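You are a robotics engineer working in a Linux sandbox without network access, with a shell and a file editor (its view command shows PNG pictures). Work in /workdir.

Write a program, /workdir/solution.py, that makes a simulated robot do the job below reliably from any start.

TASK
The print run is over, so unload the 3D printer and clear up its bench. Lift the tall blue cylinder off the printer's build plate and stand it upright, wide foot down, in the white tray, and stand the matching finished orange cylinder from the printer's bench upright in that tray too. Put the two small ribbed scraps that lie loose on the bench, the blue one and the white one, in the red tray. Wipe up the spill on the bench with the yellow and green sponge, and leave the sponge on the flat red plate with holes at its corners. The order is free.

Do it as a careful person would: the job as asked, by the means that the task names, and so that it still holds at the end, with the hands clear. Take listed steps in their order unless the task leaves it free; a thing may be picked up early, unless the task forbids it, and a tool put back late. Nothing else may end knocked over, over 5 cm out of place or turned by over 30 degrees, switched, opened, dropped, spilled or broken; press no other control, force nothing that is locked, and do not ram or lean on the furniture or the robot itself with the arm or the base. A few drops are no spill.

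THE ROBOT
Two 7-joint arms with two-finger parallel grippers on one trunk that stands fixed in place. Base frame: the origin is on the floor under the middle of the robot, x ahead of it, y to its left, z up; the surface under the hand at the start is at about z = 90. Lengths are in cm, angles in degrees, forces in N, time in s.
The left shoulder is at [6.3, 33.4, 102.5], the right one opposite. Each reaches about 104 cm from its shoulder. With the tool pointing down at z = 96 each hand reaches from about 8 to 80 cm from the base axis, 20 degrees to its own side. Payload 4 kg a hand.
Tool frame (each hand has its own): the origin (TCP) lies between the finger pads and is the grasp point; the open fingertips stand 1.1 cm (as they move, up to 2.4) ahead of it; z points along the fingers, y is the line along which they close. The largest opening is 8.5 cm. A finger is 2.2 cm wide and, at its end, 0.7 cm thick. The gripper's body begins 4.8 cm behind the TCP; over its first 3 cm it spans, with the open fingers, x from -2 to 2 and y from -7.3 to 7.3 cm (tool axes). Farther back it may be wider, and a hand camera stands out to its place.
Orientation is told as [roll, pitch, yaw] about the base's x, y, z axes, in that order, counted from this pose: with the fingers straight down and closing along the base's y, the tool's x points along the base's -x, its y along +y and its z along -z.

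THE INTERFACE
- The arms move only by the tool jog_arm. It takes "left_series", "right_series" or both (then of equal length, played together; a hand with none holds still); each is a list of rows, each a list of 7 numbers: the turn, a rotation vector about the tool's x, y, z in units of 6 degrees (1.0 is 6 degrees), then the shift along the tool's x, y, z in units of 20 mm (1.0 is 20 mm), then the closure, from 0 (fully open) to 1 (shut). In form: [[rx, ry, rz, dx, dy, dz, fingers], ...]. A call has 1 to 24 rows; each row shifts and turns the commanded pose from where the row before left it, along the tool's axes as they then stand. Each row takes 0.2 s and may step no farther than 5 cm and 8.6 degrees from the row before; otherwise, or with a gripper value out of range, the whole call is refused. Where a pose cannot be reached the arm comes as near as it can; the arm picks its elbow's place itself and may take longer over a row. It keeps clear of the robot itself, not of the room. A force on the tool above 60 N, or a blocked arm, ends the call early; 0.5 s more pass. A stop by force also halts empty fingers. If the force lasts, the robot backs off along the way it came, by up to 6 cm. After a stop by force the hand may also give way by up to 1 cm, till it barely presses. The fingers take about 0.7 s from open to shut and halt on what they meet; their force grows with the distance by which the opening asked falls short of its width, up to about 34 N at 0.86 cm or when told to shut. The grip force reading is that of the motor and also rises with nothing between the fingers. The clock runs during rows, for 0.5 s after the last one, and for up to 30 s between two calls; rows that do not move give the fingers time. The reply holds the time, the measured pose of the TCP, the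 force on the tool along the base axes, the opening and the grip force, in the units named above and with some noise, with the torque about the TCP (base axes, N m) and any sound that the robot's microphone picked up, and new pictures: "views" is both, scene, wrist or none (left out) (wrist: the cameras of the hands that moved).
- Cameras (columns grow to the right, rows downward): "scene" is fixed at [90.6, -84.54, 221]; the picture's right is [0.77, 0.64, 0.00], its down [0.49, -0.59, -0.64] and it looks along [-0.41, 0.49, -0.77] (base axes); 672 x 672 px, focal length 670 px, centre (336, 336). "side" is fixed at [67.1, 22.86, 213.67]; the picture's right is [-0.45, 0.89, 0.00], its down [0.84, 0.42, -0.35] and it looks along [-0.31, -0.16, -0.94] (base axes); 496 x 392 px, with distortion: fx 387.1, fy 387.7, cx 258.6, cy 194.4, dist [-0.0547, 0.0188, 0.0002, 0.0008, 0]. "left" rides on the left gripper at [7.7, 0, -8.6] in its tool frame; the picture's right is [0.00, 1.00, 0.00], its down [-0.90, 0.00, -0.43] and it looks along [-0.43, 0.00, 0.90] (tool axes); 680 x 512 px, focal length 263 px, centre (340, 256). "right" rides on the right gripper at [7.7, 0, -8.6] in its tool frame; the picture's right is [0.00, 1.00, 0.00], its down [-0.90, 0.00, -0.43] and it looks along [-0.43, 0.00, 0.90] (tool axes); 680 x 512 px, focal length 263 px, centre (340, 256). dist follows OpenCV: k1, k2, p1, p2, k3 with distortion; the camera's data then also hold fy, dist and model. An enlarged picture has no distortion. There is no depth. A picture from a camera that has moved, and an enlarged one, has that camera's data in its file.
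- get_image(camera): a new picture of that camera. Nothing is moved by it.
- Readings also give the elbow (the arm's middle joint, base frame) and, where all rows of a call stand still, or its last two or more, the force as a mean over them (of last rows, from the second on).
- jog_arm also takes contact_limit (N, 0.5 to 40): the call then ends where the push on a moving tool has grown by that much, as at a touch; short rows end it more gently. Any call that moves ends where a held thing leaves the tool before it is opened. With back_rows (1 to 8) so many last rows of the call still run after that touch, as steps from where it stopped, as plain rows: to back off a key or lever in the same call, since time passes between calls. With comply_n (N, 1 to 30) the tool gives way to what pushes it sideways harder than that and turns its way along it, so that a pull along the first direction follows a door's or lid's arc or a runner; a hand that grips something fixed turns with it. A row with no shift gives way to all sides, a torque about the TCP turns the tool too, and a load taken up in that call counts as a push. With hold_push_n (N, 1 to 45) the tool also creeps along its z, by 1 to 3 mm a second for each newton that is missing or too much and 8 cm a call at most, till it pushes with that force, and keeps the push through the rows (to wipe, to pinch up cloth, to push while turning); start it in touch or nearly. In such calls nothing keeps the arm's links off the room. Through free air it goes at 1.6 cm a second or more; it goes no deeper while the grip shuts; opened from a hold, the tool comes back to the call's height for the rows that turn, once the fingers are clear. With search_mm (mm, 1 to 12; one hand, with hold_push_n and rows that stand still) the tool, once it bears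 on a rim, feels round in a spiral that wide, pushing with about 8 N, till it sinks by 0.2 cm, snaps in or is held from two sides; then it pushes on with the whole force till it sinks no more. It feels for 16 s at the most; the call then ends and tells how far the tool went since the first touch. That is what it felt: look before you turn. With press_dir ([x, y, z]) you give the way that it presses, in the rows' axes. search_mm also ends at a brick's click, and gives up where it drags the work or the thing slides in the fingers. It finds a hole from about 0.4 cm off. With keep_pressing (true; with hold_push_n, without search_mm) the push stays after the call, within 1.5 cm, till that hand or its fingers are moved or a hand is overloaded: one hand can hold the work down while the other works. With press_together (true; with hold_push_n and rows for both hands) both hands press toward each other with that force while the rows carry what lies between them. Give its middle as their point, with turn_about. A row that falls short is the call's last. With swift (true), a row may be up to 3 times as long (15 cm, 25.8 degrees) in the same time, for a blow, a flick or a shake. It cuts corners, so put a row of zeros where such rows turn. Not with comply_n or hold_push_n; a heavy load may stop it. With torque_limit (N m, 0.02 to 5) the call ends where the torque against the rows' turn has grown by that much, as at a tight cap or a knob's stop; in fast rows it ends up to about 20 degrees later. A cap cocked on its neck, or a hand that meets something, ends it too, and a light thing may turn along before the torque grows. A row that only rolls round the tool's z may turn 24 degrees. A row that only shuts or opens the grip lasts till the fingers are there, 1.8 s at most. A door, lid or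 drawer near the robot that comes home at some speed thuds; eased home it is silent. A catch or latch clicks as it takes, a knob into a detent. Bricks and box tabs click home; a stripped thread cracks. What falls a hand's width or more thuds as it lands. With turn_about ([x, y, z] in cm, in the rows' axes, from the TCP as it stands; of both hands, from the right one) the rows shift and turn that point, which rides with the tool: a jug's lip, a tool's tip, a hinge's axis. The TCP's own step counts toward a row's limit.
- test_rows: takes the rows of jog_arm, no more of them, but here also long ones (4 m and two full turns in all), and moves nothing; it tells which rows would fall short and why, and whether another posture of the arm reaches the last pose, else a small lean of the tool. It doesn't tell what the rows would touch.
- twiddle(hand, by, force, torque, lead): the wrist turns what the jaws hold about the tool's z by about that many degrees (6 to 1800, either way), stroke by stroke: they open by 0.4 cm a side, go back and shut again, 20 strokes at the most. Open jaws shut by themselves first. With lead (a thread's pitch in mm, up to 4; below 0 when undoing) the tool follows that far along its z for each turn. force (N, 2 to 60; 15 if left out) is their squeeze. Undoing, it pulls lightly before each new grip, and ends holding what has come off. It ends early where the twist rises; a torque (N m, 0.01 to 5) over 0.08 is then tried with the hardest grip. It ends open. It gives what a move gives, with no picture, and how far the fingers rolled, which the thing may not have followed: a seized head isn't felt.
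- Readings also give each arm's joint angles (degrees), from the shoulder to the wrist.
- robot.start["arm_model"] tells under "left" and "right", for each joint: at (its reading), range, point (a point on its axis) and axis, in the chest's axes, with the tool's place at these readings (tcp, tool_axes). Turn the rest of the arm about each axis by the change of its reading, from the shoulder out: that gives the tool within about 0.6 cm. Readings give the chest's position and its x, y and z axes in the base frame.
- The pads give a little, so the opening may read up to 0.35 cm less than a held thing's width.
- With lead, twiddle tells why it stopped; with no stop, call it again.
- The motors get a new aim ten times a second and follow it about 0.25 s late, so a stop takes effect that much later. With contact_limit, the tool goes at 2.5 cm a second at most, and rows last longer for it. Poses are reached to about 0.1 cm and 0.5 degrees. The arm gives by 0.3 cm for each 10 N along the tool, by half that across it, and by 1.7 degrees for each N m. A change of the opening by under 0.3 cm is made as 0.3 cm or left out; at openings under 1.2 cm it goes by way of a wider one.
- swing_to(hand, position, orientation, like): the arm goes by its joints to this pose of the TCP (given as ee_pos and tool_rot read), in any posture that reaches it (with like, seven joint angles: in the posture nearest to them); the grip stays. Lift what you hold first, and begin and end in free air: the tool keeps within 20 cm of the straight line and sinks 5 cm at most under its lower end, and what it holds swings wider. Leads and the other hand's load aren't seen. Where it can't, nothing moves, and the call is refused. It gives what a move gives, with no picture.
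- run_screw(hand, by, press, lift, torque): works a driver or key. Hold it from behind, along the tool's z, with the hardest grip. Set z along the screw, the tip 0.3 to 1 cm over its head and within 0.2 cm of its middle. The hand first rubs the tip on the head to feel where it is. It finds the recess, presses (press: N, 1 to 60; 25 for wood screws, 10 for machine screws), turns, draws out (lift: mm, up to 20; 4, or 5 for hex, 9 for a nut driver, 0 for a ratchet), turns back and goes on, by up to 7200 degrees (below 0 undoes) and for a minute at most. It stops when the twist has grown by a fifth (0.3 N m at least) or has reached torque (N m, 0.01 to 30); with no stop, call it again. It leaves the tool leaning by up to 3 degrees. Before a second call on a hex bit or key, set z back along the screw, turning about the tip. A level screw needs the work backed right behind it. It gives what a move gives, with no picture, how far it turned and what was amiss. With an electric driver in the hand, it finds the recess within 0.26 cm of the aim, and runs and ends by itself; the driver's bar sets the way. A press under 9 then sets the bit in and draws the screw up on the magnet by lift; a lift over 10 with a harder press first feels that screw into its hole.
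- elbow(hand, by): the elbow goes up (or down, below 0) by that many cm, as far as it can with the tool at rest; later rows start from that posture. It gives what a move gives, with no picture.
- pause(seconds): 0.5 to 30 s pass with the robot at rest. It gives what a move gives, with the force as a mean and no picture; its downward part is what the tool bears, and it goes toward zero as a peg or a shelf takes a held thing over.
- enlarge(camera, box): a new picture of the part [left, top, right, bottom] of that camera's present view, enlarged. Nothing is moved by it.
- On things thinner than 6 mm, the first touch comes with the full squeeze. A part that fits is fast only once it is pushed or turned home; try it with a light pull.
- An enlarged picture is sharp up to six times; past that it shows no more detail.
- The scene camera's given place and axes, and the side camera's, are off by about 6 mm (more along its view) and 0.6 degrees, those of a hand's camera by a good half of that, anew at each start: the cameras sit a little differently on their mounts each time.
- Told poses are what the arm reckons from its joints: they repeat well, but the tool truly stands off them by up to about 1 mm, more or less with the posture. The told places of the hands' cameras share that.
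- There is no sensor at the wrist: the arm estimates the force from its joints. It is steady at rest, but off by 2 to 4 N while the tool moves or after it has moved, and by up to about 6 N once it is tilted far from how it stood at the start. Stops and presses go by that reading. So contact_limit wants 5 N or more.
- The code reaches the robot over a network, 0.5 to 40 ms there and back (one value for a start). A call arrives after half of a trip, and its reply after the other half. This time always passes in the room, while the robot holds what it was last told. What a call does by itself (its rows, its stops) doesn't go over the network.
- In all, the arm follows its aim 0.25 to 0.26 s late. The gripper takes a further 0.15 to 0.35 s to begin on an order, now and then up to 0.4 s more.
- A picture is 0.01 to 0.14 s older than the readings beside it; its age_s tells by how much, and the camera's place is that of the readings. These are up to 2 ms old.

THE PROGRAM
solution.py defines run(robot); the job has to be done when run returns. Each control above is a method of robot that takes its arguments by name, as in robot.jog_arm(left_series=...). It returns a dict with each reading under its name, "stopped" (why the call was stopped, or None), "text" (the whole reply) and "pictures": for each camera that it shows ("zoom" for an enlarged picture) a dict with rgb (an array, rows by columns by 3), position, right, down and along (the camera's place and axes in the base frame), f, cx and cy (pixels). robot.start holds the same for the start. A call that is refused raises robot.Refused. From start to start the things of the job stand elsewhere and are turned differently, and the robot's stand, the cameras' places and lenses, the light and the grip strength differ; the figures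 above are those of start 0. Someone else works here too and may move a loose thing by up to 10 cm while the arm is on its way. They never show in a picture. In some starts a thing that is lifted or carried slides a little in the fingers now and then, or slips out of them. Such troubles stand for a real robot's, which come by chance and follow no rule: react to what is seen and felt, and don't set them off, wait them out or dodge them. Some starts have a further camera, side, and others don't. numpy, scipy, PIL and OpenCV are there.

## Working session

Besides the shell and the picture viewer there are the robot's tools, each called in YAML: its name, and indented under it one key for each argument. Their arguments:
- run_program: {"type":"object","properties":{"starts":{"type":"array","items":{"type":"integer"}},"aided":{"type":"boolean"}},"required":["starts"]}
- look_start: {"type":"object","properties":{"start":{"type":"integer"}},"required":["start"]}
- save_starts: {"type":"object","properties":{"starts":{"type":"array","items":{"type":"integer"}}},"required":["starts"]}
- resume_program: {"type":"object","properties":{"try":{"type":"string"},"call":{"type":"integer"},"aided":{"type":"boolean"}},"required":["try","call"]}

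Start 0 reads:
time: 0.0
left_ee_pos: [35.95, 10.95, 119.35]
left_tool_rot: [-0.1, 0.0, -0.1]
left_contact_force: [0.0, 0.0, 0.0]
left_moment: [0.0, 0.0, 0.0]
left_width: 8.52
left_finger_force: 0.0
left_joint angles: [33.6, 8.8, -3.1, 69.8, 0.4, 101.4, 143.4]
left_elbow: [11.6, 29.89, 144.11]
right_ee_pos: [32.58, -18.82, 122.96]
right_tool_rot: [0.0, 0.0, 0.0]
right_contact_force: [0.0, 0.0, 0.0]
right_moment: [0.0, 0.0, 0.0]
right_width: 8.52
right_finger_force: 0.0
right_joint angles: [31.7, 0.1, 3.9, 72.6, 0.0, 107.3, 152.2]
right_elbow: [6.4, -33.4, 144.61]
chest position: [0.0, 0.01, 102.48]
chest axes: [[1.0, -0.0002, 0.0], [0.0002, 1.0, 0.0], [0.0, 0.0, 1.0]]
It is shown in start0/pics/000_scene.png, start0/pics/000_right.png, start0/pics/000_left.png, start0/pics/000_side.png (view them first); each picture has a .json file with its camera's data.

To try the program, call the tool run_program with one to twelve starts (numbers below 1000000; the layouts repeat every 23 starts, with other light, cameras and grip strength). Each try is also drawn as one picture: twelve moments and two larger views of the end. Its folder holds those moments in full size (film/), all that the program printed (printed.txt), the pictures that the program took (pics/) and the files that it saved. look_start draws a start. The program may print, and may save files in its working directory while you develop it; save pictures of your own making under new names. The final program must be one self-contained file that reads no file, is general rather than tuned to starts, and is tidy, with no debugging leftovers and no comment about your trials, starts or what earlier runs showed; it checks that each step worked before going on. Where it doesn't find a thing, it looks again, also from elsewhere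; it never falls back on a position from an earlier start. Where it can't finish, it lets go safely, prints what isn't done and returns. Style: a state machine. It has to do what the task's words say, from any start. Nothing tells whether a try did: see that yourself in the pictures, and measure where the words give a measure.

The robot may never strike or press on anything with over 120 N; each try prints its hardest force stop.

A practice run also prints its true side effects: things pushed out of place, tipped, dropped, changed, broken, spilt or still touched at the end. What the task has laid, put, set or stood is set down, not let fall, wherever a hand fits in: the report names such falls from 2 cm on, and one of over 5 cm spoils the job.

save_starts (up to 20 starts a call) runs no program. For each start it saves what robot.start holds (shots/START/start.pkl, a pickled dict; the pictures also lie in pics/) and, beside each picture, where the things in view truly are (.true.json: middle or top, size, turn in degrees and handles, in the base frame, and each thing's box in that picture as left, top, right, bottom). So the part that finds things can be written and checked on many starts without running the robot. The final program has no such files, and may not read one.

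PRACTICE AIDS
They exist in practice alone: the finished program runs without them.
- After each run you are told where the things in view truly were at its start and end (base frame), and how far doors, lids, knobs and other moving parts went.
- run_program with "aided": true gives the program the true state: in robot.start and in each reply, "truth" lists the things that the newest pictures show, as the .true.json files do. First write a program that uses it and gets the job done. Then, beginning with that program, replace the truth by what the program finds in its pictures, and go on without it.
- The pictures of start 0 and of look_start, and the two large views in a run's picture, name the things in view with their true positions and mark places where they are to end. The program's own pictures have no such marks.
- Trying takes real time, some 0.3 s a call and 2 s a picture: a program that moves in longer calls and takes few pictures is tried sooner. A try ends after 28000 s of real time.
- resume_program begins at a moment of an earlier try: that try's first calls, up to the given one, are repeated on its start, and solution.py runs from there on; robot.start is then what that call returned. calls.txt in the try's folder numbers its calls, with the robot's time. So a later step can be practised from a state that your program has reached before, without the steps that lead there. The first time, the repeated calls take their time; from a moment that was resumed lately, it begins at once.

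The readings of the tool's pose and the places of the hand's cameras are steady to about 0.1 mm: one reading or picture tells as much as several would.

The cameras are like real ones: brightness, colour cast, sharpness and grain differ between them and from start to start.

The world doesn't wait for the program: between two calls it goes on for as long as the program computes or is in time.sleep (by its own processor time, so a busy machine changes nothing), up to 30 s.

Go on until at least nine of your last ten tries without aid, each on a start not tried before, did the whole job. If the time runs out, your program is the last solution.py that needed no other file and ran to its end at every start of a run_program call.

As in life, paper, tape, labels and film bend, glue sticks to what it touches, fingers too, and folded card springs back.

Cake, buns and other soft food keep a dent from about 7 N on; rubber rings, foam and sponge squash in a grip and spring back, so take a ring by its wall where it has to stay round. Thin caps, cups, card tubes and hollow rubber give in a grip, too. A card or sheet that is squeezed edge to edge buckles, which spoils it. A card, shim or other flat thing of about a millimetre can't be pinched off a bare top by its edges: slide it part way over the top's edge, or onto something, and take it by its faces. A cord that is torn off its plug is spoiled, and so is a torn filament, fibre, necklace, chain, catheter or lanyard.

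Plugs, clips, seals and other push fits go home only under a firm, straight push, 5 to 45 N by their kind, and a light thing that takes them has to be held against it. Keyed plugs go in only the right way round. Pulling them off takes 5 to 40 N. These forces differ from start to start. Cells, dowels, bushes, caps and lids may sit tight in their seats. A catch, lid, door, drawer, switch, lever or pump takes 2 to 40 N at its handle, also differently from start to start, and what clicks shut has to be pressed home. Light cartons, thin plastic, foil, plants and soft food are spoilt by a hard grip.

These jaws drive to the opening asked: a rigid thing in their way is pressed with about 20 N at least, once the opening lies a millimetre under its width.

```bash
cd /workdir; ls -laR . | head -50; cat start0/pics/*.json; nproc; free -g; python3 -c "import numpy, scipy, cv2, PIL; print(numpy.__version__, scipy.__version__, cv2.__version__, PIL.__version__)"; python3 --version
```

```text
.:
total 16
drwxr-xr-x  4 agent agent 4096 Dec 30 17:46 .
drwxr-xr-x 22 root  root  4096 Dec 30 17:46 ..
drwxr-xr-x  2 agent agent 4096 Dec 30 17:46 pics
drwxr-xr-x  3 agent agent 4096 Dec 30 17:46 start0

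./pics:
total 8
drwxr-xr-x 2 agent agent 4096 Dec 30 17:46 .
drwxr-xr-x 4 agent agent 4096 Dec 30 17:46 ..

./start0:
total 12
drwxr-xr-x 3 agent agent 4096 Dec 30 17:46 .
drwxr-xr-x 4 agent agent 4096 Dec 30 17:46 ..
drwxr-xr-x 2 agent agent 4096 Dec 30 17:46 pics

./start0/pics:
total 1872
drwxr-xr-x 2 agent agent   4096 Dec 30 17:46 .
drwxr-xr-x 3 agent agent   4096 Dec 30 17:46 ..
-rw-r--r-- 1 agent agent    193 Jan  1  1970 000_left.json
-rw-r--r-- 1 agent agent 441916 Jan  1  1970 000_left.png
-rw-r--r-- 1 agent agent    194 Jan  1  1970 000_right.json
-rw-r--r-- 1 agent agent 472831 Jan  1  1970 000_right.png
-rw-r--r-- 1 agent agent    192 Jan  1  1970 000_scene.json
-rw-r--r-- 1 agent agent 651067 Jan  1  1970 000_scene.png
-rw-r--r-- 1 agent agent    272 Jan  1  1970 000_side.json
-rw-r--r-- 1 agent agent 319491 Jan  1  1970 000_side.png
{"position": [28.24, 11.06, 128.0], "right": [-0.0002, 1.0, -0.0018], "down": [0.9021, 0.001, 0.4315], "along": [0.4315, -0.0016, -0.9021], "f": 262.6, "cx": 340.0, "cy": 256.0, "age_s": 0.028}{"position": [24.88, -18.81, 131.52], "right": [-0.0004, 1.0, -0.0011], "down": [0.9024, 0.0008, 0.431], "along": [0.431, -0.0008, -0.9024], "f": 262.6, "cx": 340.0, "cy": 256.0, "age_s": 0.041}{"position": [90.6, -84.54, 221.0], "right": [0.7676, 0.641, 0.0], "down": [0.4946, -0.5922, -0.6361], "along": [-0.4077, 0.4883, -0.7716], "f": 669.7, "cx": 336.0, "cy": 336.0, "age_s": 0.08}{"position": [67.1, 22.86, 213.67], "right": [-0.4503, 0.8929, 0.0], "down": [0.8362, 0.4217, -0.3506], "along": [-0.313, -0.1579, -0.9365], "f": 387.1, "cx": 258.6, "cy": 194.4, "fy": 387.7, "dist": [-0.0547, 0.0188, 0.0002, 0.0008, 0], "model": "radial", "age_s": 0.083}2
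               total        used        free      shared  buff/cache   available
Mem:               3           0           3           0           0           3
Swap:              0           0           0
2.3.5 1.16.1 4.12.0 12.3.0
Python 3.13.15
```

View /workdir/start0/pics/000_scene.png

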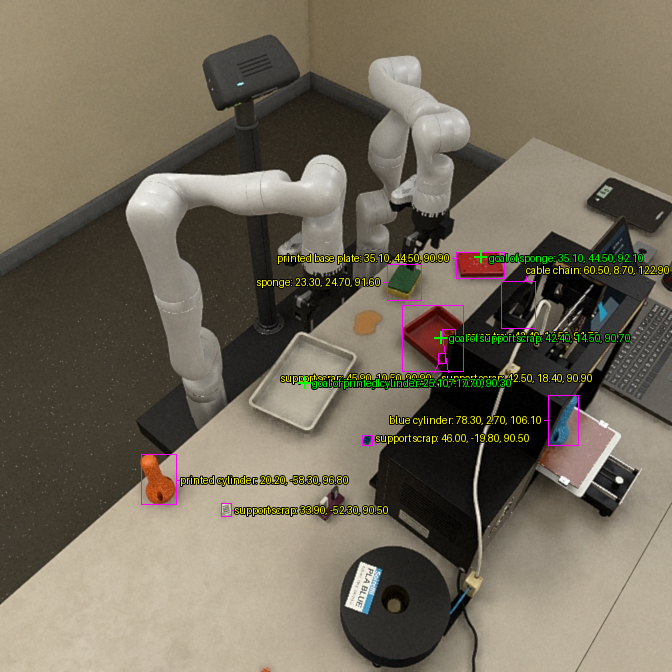

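View /workdir/start0/pics/000_right.png

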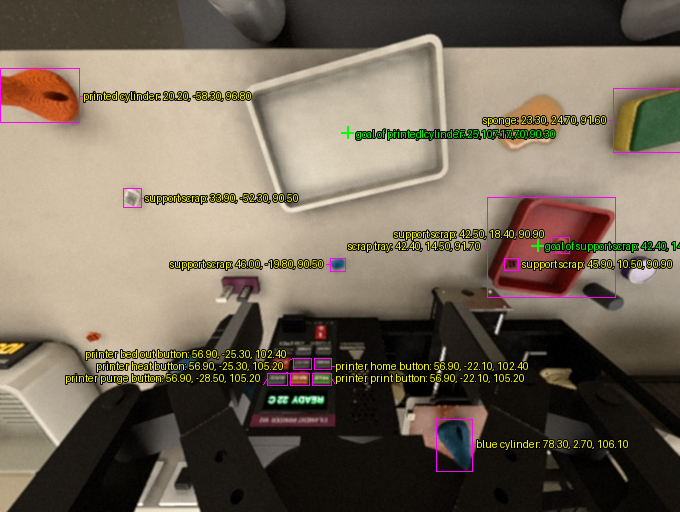

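View /workdir/start0/pics/000_left.png

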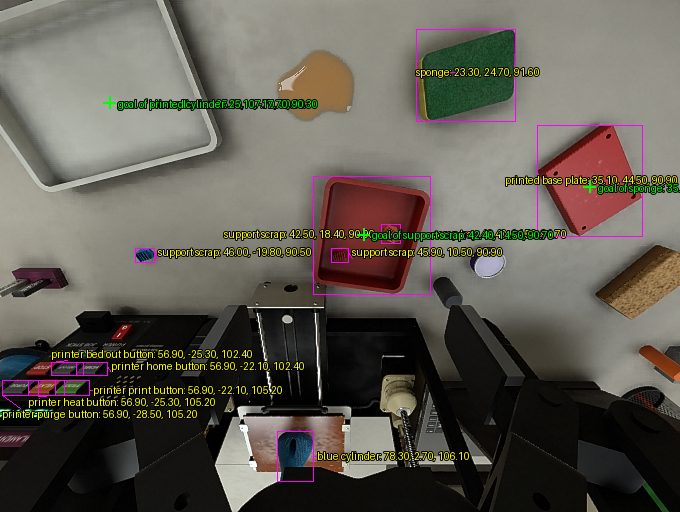

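View /workdir/start0/pics/000_side.png

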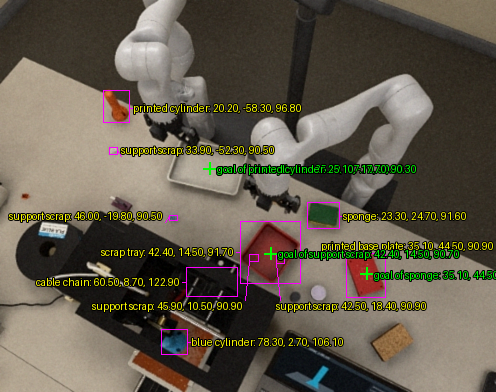

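save_starts:
  starts: [0,1,2,3,4,5,6,7,8,9,10,11,12,13,14,15,16,17,18,19]

```text
shots/0: start.pkl, pics/000_scene.true.json, pics/000_right.true.json, pics/000_left.true.json, pics/000_side.true.json
shots/1: start.pkl, pics/000_scene.true.json, pics/000_right.true.json, pics/000_left.true.json, pics/000_side.true.json
shots/2: start.pkl, pics/000_scene.true.json, pics/000_right.true.json, pics/000_left.true.json, pics/000_side.true.json
shots/3: start.pkl, pics/000_scene.true.json, pics/000_right.true.json, pics/000_left.true.json, pics/000_side.true.json
shots/4: start.pkl, pics/000_scene.true.json, pics/000_right.true.json, pics/000_left.true.json, pics/000_side.true.json
shots/5: start.pkl, pics/000_scene.true.json, pics/000_right.true.json, pics/000_left.true.json, pics/000_side.true.json
shots/6: start.pkl, pics/000_scene.true.json, pics/000_right.true.json, pics/000_left.true.json, pics/000_side.true.json
shots/7: start.pkl, pics/000_scene.true.json, pics/000_right.true.json, pics/000_left.true.json, pics/000_side.true.json
shots/8: start.pkl, pics/000_scene.true.json, pics/000_right.true.json, pics/000_left.true.json, pics/000_side.true.json
shots/9: start.pkl, pics/000_scene.true.json, pics/000_right.true.json, pics/000_left.true.json, pics/000_side.true.json
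shots/10: start.pkl, pics/000_scene.true.json, pics/000_right.true.json, pics/000_left.true.json, pics/000_side.true.json
shots/11: start.pkl, pics/000_scene.true.json, pics/000_right.true.json, pics/000_left.true.json, pics/000_side.true.json
shots/12: start.pkl, pics/000_scene.true.json, pics/000_right.true.json, pics/000_left.true.json, pics/000_side.true.json
shots/13: start.pkl, pics/000_scene.true.json, pics/000_right.true.json, pics/000_left.true.json, pics/000_side.true.json
shots/14: start.pkl, pics/000_scene.true.json, pics/000_right.true.json, pics/000_left.true.json, pics/000_side.true.json
shots/15: start.pkl, pics/000_scene.true.json, pics/000_right.true.json, pics/000_left.true.json, pics/000_side.true.json
shots/16: start.pkl, pics/000_scene.true.json, pics/000_right.true.json, pics/000_left.true.json, pics/000_side.true.json
shots/17: start.pkl, pics/000_scene.true.json, pics/000_right.true.json, pics/000_left.true.json, pics/000_side.true.json
shots/18: start.pkl, pics/000_scene.true.json, pics/000_right.true.json, pics/000_left.true.json, pics/000_side.true.json
shots/19: start.pkl, pics/000_scene.true.json, pics/000_right.true.json, pics/000_left.true.json, pics/000_side.true.json
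```

save_starts:
  starts: [20,21,22]

```text
shots/20: start.pkl, pics/000_scene.true.json, pics/000_right.true.json, pics/000_left.true.json, pics/000_side.true.json
shots/21: start.pkl, pics/000_scene.true.json, pics/000_right.true.json, pics/000_left.true.json, pics/000_side.true.json
shots/22: start.pkl, pics/000_scene.true.json, pics/000_right.true.json, pics/000_left.true.json, pics/000_side.true.json
```

```bash
cd /workdir; ls shots/0 shots/0/pics; cat shots/0/pics/000_scene.true.json; echo; cat shots/0/pics/000_right.true.json; echo; python3 -c "
import pickle
d=pickle.load(open('shots/0/start.pkl','rb'))
for k,v in d.items():
    if k=='pictures':
        for c,p in v.items(): print(c,{a:(b if a!='rgb' else b.shape) for a,b in p.items()})
    else: print(k,':',v)
"
```

```text
shots/0:
pics
start.pkl

shots/0/pics:
000_left.json
000_left.png
000_left.true.json
000_right.json
000_right.png
000_right.true.json
000_scene.json
000_scene.png
000_scene.true.json
000_side.json
000_side.png
000_side.true.json
{"time_s": 0.0, "things": [{"name": "blue cylinder", "centre": [78.3, 2.7, 106.1], "size": [6.2, 6.2, 13.6], "yaw": -92.0, "tilt": 0, "foot_top_z": [99.3, 112.9], "box": [548, 395, 578, 445]}, {"name": "finished parts tray", "top": [25.1, -17.7, 90.3], "size": [22.4, 14.4], "yaw": 103.0}, {"name": "printed cylinder", "centre": [20.2, -58.3, 96.8], "size": [6.2, 6.2, 13.6], "yaw": 55.0, "tilt": 0, "foot_top_z": [90.0, 103.6], "box": [141, 454, 176, 504]}, {"name": "support scrap", "centre": [46.0, -19.8, 90.5], "size": [2.7, 2.0, 0.9], "yaw": 108.0, "tilt": 0, "foot_top_z": [90.0, 90.9], "box": [362, 435, 372, 445]}, {"name": "scrap tray", "centre": [42.4, 14.5, 91.7], "size": [15.0, 13.0, 3.5], "yaw": -9.0, "tilt": 0, "foot_top_z": [90.0, 93.5], "box": [402,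 305, 463, 371]}, {"name": "support scrap", "centre": [33.9, -52.3, 90.5], "size": [2.9, 2.1, 0.9], "yaw": 146.0, "tilt": 0, "foot_top_z": [90.0, 90.9], "box": [221, 503, 231, 516]}, {"name": "sponge", "centre": [23.3, 24.7, 91.6], "corners": [[27.3, 21.1, 91.7], [25.1, 29.8, 92.9], [19.3, 28.3, 90.3], [21.5, 19.6, 90.3]], "top_z": 93.2, "box": [387, 264, 421, 300]}, {"name": "printed base plate", "centre": [35.1, 44.5, 90.9], "size": [12.0, 8.5, 1.8], "yaw": -138.0, "tilt": 0, "foot_top_z": [90.0, 91.8], "box": [456, 252, 504, 278]}, {"name": "cable chain", "centre": [60.5, 8.7, 122.9], "moves": "slides", "axis": [0.0, 1.0, 0.0], "now": 0.0, "shut_open": [0.0, 5.2], "box": [501, 281, 535, 328]}, {"name": "printer print button", "centre": [56.9, -22.1, 105.2], "handles": [[56.6, -22.1, 105.2]], "moves": "slides", "axis": [1.0, 0.0, 0.0], "now": -0.0, "shut_open": [0.0, 0.2]}, {"name": "support scrap", "centre": [42.5, 18.4, 90.9], "size": [3.2, 2.5, 0.9], "yaw": 55.0, "tilt": 0, "foot_top_z": [90.4, 91.3], "box": [442, 329, 455, 337]}, {"name": "support scrap", "centre": [45.9, 10.5, 90.9], "size": [2.7, 2.3, 1.0], "yaw": 101.0, "tilt": 0, "foot_top_z": [90.4, 91.4], "box": [438, 353, 445, 363]}, {"name": "printer heat button", "centre": [56.9, -25.3, 105.2], "handles": [[56.6, -25.3, 105.2]], "moves": "slides", "axis": [1.0, 0.0, 0.0], "now": -0.0, "shut_open": [0.0, 0.2]}, {"name": "printer purge button", "centre": [56.9, -28.5, 105.2], "handles": [[56.6, -28.5, 105.2]], "moves": "slides", "axis": [1.0, 0.0, 0.0], "now": -0.0, "shut_open": [0.0, 0.2]}, {"name": "printer home button", "centre": [56.9, -22.1, 102.4], "handles": [[56.6, -22.1, 102.4]], "moves": "slides", "axis": [1.0, 0.0, 0.0], "now": -0.0, "shut_open": [0.0, 0.2]}, {"name": "printer bed out button", "centre":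 [56.9, -25.3, 102.4], "handles": [[56.6, -25.3, 102.4]], "moves": "slides", "axis": [1.0, 0.0, 0.0], "now": -0.0, "shut_open": [0.0, 0.2]}]}
{"time_s": 0.0, "things": [{"name": "blue cylinder", "centre": [78.3, 2.7, 106.1], "size": [6.2, 6.2, 13.6], "yaw": -92.0, "tilt": 0, "foot_top_z": [99.3, 112.9], "box": [436, 419, 472, 471]}, {"name": "finished parts tray", "top": [25.1, -17.7, 90.3], "size": [22.4, 14.4], "yaw": 103.0}, {"name": "printed cylinder", "centre": [20.2, -58.3, 96.8], "size": [6.2, 6.2, 13.6], "yaw": 55.0, "tilt": 0, "foot_top_z": [90.0, 103.6], "box": [0, 68, 79, 122]}, {"name": "support scrap", "centre": [46.0, -19.8, 90.5], "size": [2.7, 2.0, 0.9], "yaw": 108.0, "tilt": 0, "foot_top_z": [90.0, 90.9], "box": [330, 258, 345, 271]}, {"name": "scrap tray", "centre": [42.4, 14.5, 91.7], "size": [15.0, 13.0, 3.5], "yaw": -9.0, "tilt": 0, "foot_top_z": [90.0, 93.5], "box": [487, 197, 615, 297]}, {"name": "support scrap", "centre": [33.9, -52.3, 90.5], "size": [2.9, 2.1, 0.9], "yaw": 146.0, "tilt": 0, "foot_top_z": [90.0, 90.9], "box": [123, 188, 141, 207]}, {"name": "sponge", "centre": [23.3, 24.7, 91.6], "corners": [[27.3, 21.1, 91.7], [25.1, 29.8, 92.9], [19.3, 28.3, 90.3], [21.5, 19.6, 90.3]], "top_z": 93.2, "box": [613, 88, 680, 152]}, {"name": "printed base plate", "centre": [35.1, 44.5, 90.9], "size": [12.0, 8.5, 1.8], "yaw": -138.0, "tilt": 0, "foot_top_z": [90.0, 91.8]}, {"name": "cable chain", "centre": [60.5, 8.7, 122.9], "moves": "slides", "axis": [0.0, 1.0, 0.0], "now": 0.0, "shut_open": [0.0, 5.2]}, {"name": "printer print button", "centre": [56.9, -22.1, 105.2], "handles": [[56.6, -22.1, 105.2]], "moves": "slides", "axis": [1.0, 0.0, 0.0], "now": -0.0, "shut_open": [0.0, 0.2], "box": [312, 373, 331, 385]}, {"name": "support scrap", "centre":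 [42.5, 18.4, 90.9], "size": [3.2, 2.5, 0.9], "yaw": 55.0, "tilt": 0, "foot_top_z": [90.4, 91.3], "box": [551, 237, 569, 253]}, {"name": "support scrap", "centre": [45.9, 10.5, 90.9], "size": [2.7, 2.3, 1.0], "yaw": 101.0, "tilt": 0, "foot_top_z": [90.4, 91.4], "box": [504, 258, 518, 270]}, {"name": "printer heat button", "centre": [56.9, -25.3, 105.2], "handles": [[56.6, -25.3, 105.2]], "moves": "slides", "axis": [1.0, 0.0, 0.0], "now": -0.0, "shut_open": [0.0, 0.2], "box": [290, 373, 309, 385]}, {"name": "printer purge button", "centre": [56.9, -28.5, 105.2], "handles": [[56.6, -28.5, 105.2]], "moves": "slides", "axis": [1.0, 0.0, 0.0], "now": -0.0, "shut_open": [0.0, 0.2], "box": [267, 373, 287, 385]}, {"name": "printer home button", "centre": [56.9, -22.1, 102.4], "handles": [[56.6, -22.1, 102.4]], "moves": "slides", "axis": [1.0, 0.0, 0.0], "now": -0.0, "shut_open": [0.0, 0.2], "box": [314, 358, 331, 369]}, {"name": "printer bed out button", "centre": [56.9, -25.3, 102.4], "handles": [[56.6, -25.3, 102.4]], "moves": "slides", "axis": [1.0, 0.0, 0.0], "now": -0.0, "shut_open": [0.0, 0.2], "box": [293, 358, 311, 369]}]}
stopped : None
text : time: 0.0
left_ee_pos: [35.95, 10.95, 119.35]
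left_tool_rot: [-0.1, 0.0, -0.1]
left_contact_force: [0.0, 0.0, 0.0]
left_moment: [0.0, 0.0, 0.0]
left_width: 8.52
left_finger_force: 0.0
left_joint angles: [33.6, 8.8, -3.1, 69.8, 0.4, 101.4, 143.4]
left_elbow: [11.6, 29.89, 144.11]
right_ee_pos: [32.58, -18.82, 122.96]
right_tool_rot: [0.0, 0.0, 0.0]
right_contact_force: [0.0, 0.0, 0.0]
right_moment: [0.0, 0.0, 0.0]
right_width: 8.52
right_finger_force: 0.0
right_joint angles: [31.7, 0.1, 3.9, 72.6, 0.0, 107.3, 152.2]
right_elbow: [6.4, -33.4, 144.61]
chest position: [0.0, 0.01, 102.48]
chest axes: [[1.0, -0.0002, 0.0], [0.0002, 1.0, 0.0], [0.0, 0.0, 1.0]]
time : 0.0
left_ee_pos : [35.95, 10.95, 119.35]
left_tool_rot : [-0.1, 0.0, -0.1]
left_contact_force : [0.0, 0.0, 0.0]
left_moment : [0.0, 0.0, 0.0]
left_width : 8.52
left_finger_force : 0.0
left_joint angles : [33.6, 8.8, -3.1, 69.8, 0.4, 101.4, 143.4]
left_elbow : [11.6, 29.89, 144.11]
right_ee_pos : [32.58, -18.82, 122.96]
right_tool_rot : [0.0, 0.0, 0.0]
right_contact_force : [0.0, 0.0, 0.0]
right_moment : [0.0, 0.0, 0.0]
right_width : 8.52
right_finger_force : 0.0
right_joint angles : [31.7, 0.1, 3.9, 72.6, 0.0, 107.3, 152.2]
right_elbow : [6.4, -33.4, 144.61]
chest position : [0.0, 0.01, 102.48]
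chest axes : [[1.0, -0.0002, 0.0], [0.0002, 1.0, 0.0], [0.0, 0.0, 1.0]]
scene {'position': array([ 90.6 , -84.54, 221.  ]), 'right': array([0.7676, 0.641 , 0.    ]), 'down': array([ 0.4946, -0.5922, -0.6361]), 'along': array([-0.4077,  0.4883, -0.7716]), 'f': 669.7, 'cx': 336.0, 'cy': 336.0, 'age_s': 0.08, 'rgb': (672, 672, 3)}
right {'position': array([ 24.88, -18.81, 131.52]), 'right': array([-4.0e-04,  1.0e+00, -1.1e-03]), 'down': array([9.024e-01, 8.000e-04, 4.310e-01]), 'along': array([ 4.310e-01, -8.000e-04, -9.024e-01]), 'f': 262.6, 'cx': 340.0, 'cy': 256.0, 'age_s': 0.041, 'rgb': (512, 680, 3)}
left {'position': array([ 28.24,  11.06, 128.  ]), 'right': array([-2.0e-04,  1.0e+00, -1.8e-03]), 'down': array([0.9021, 0.001 , 0.4315]), 'along': array([ 0.4315, -0.0016, -0.9021]), 'f': 262.6, 'cx': 340.0, 'cy': 256.0, 'age_s': 0.028, 'rgb': (512, 680, 3)}
side {'position': array([ 67.1 ,  22.86, 213.67]), 'right': array([-0.4503,  0.8929,  0.    ]), 'down': array([ 0.8362,  0.4217, -0.3506]), 'along': array([-0.313 , -0.1579, -0.9365]), 'f': 387.1, 'cx': 258.6, 'cy': 194.4, 'fy': 387.7, 'dist': array([-0.0547,  0.0188,  0.0002,  0.0008,  0.    ]), 'model': 'radial', 'age_s': 0.083, 'rgb': (392, 496, 3)}
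arm_model : {'left': {'at': [33.64, 8.78, -3.08, 69.79, 0.44, 101.41, 143.44], 'range': [[-175.0, 175.0], [-126.0, 126.0], [-175.0, 175.0], [2.0, 145.0], [-175.0, 175.0], [-117.0, 117.0], [-175.0, 175.0]], 'point': [[6.0, 33.0, -12.84], [6.3, 33.45, 0.0], [9.32, 32.2, 20.79], [11.61, 29.91, 41.59], [27.63, 17.22, 45.73], [35.96, 11.02, 47.83], [35.95, 10.99, 31.09]], 'axis': [[0.0, 0.0, -1.0], [0.554, 0.8325, 0.0], [0.127, -0.0845, 0.9883], [0.5975, 0.8018, -0.0082], [0.7869, -0.5843, 0.1985], [0.5963, 0.8028, -0.0007], [0.0002, -0.001, -1.0]], 'slides': [False, False, False, False, False, False, False], 'tcp': [35.95, 10.97, 16.88], 'tool_axes': [[-1.0, 0.0007, -0.0002], [0.0007, 1.0, -0.001], [0.0002, -0.001, -1.0]]}, 'right': {'at': [31.69, 0.08, 3.86, 72.62, 0.0, 107.33, 152.15], 'range': [[-175.0, 175.0], [-126.0, 126.0], [-175.0, 175.0], [2.0, 145.0], [-175.0, 175.0], [-117.0, 117.0], [-175.0, 175.0]], 'point': [[6.0, -33.0, -12.84], [6.28, -33.46, 0.0], [6.64, -33.98, 21.04], [6.37, -33.41, 42.08], [23.67, -23.55, 48.28], [32.61, -18.82, 51.43], [32.59, -18.8, 34.68]], 'axis': [[0.0, 0.0, 1.0], [-0.5254, 0.8509, 0.0], [-0.0012, -0.0007, -1.0], [-0.4668, 0.8844, -0.0001], [-0.8443, -0.4457, -0.2974], [-0.4668, 0.8844, 0.0], [0.0004, 0.0002, 1.0]], 'slides': [False, False, False, False, False, False, False], 'tcp': [32.58, -18.81, 20.48], 'tool_axes': [[-1.0, 0.0003, 0.0004], [0.0003, 1.0, -0.0002], [-0.0004, -0.0002, -1.0]]}}
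```

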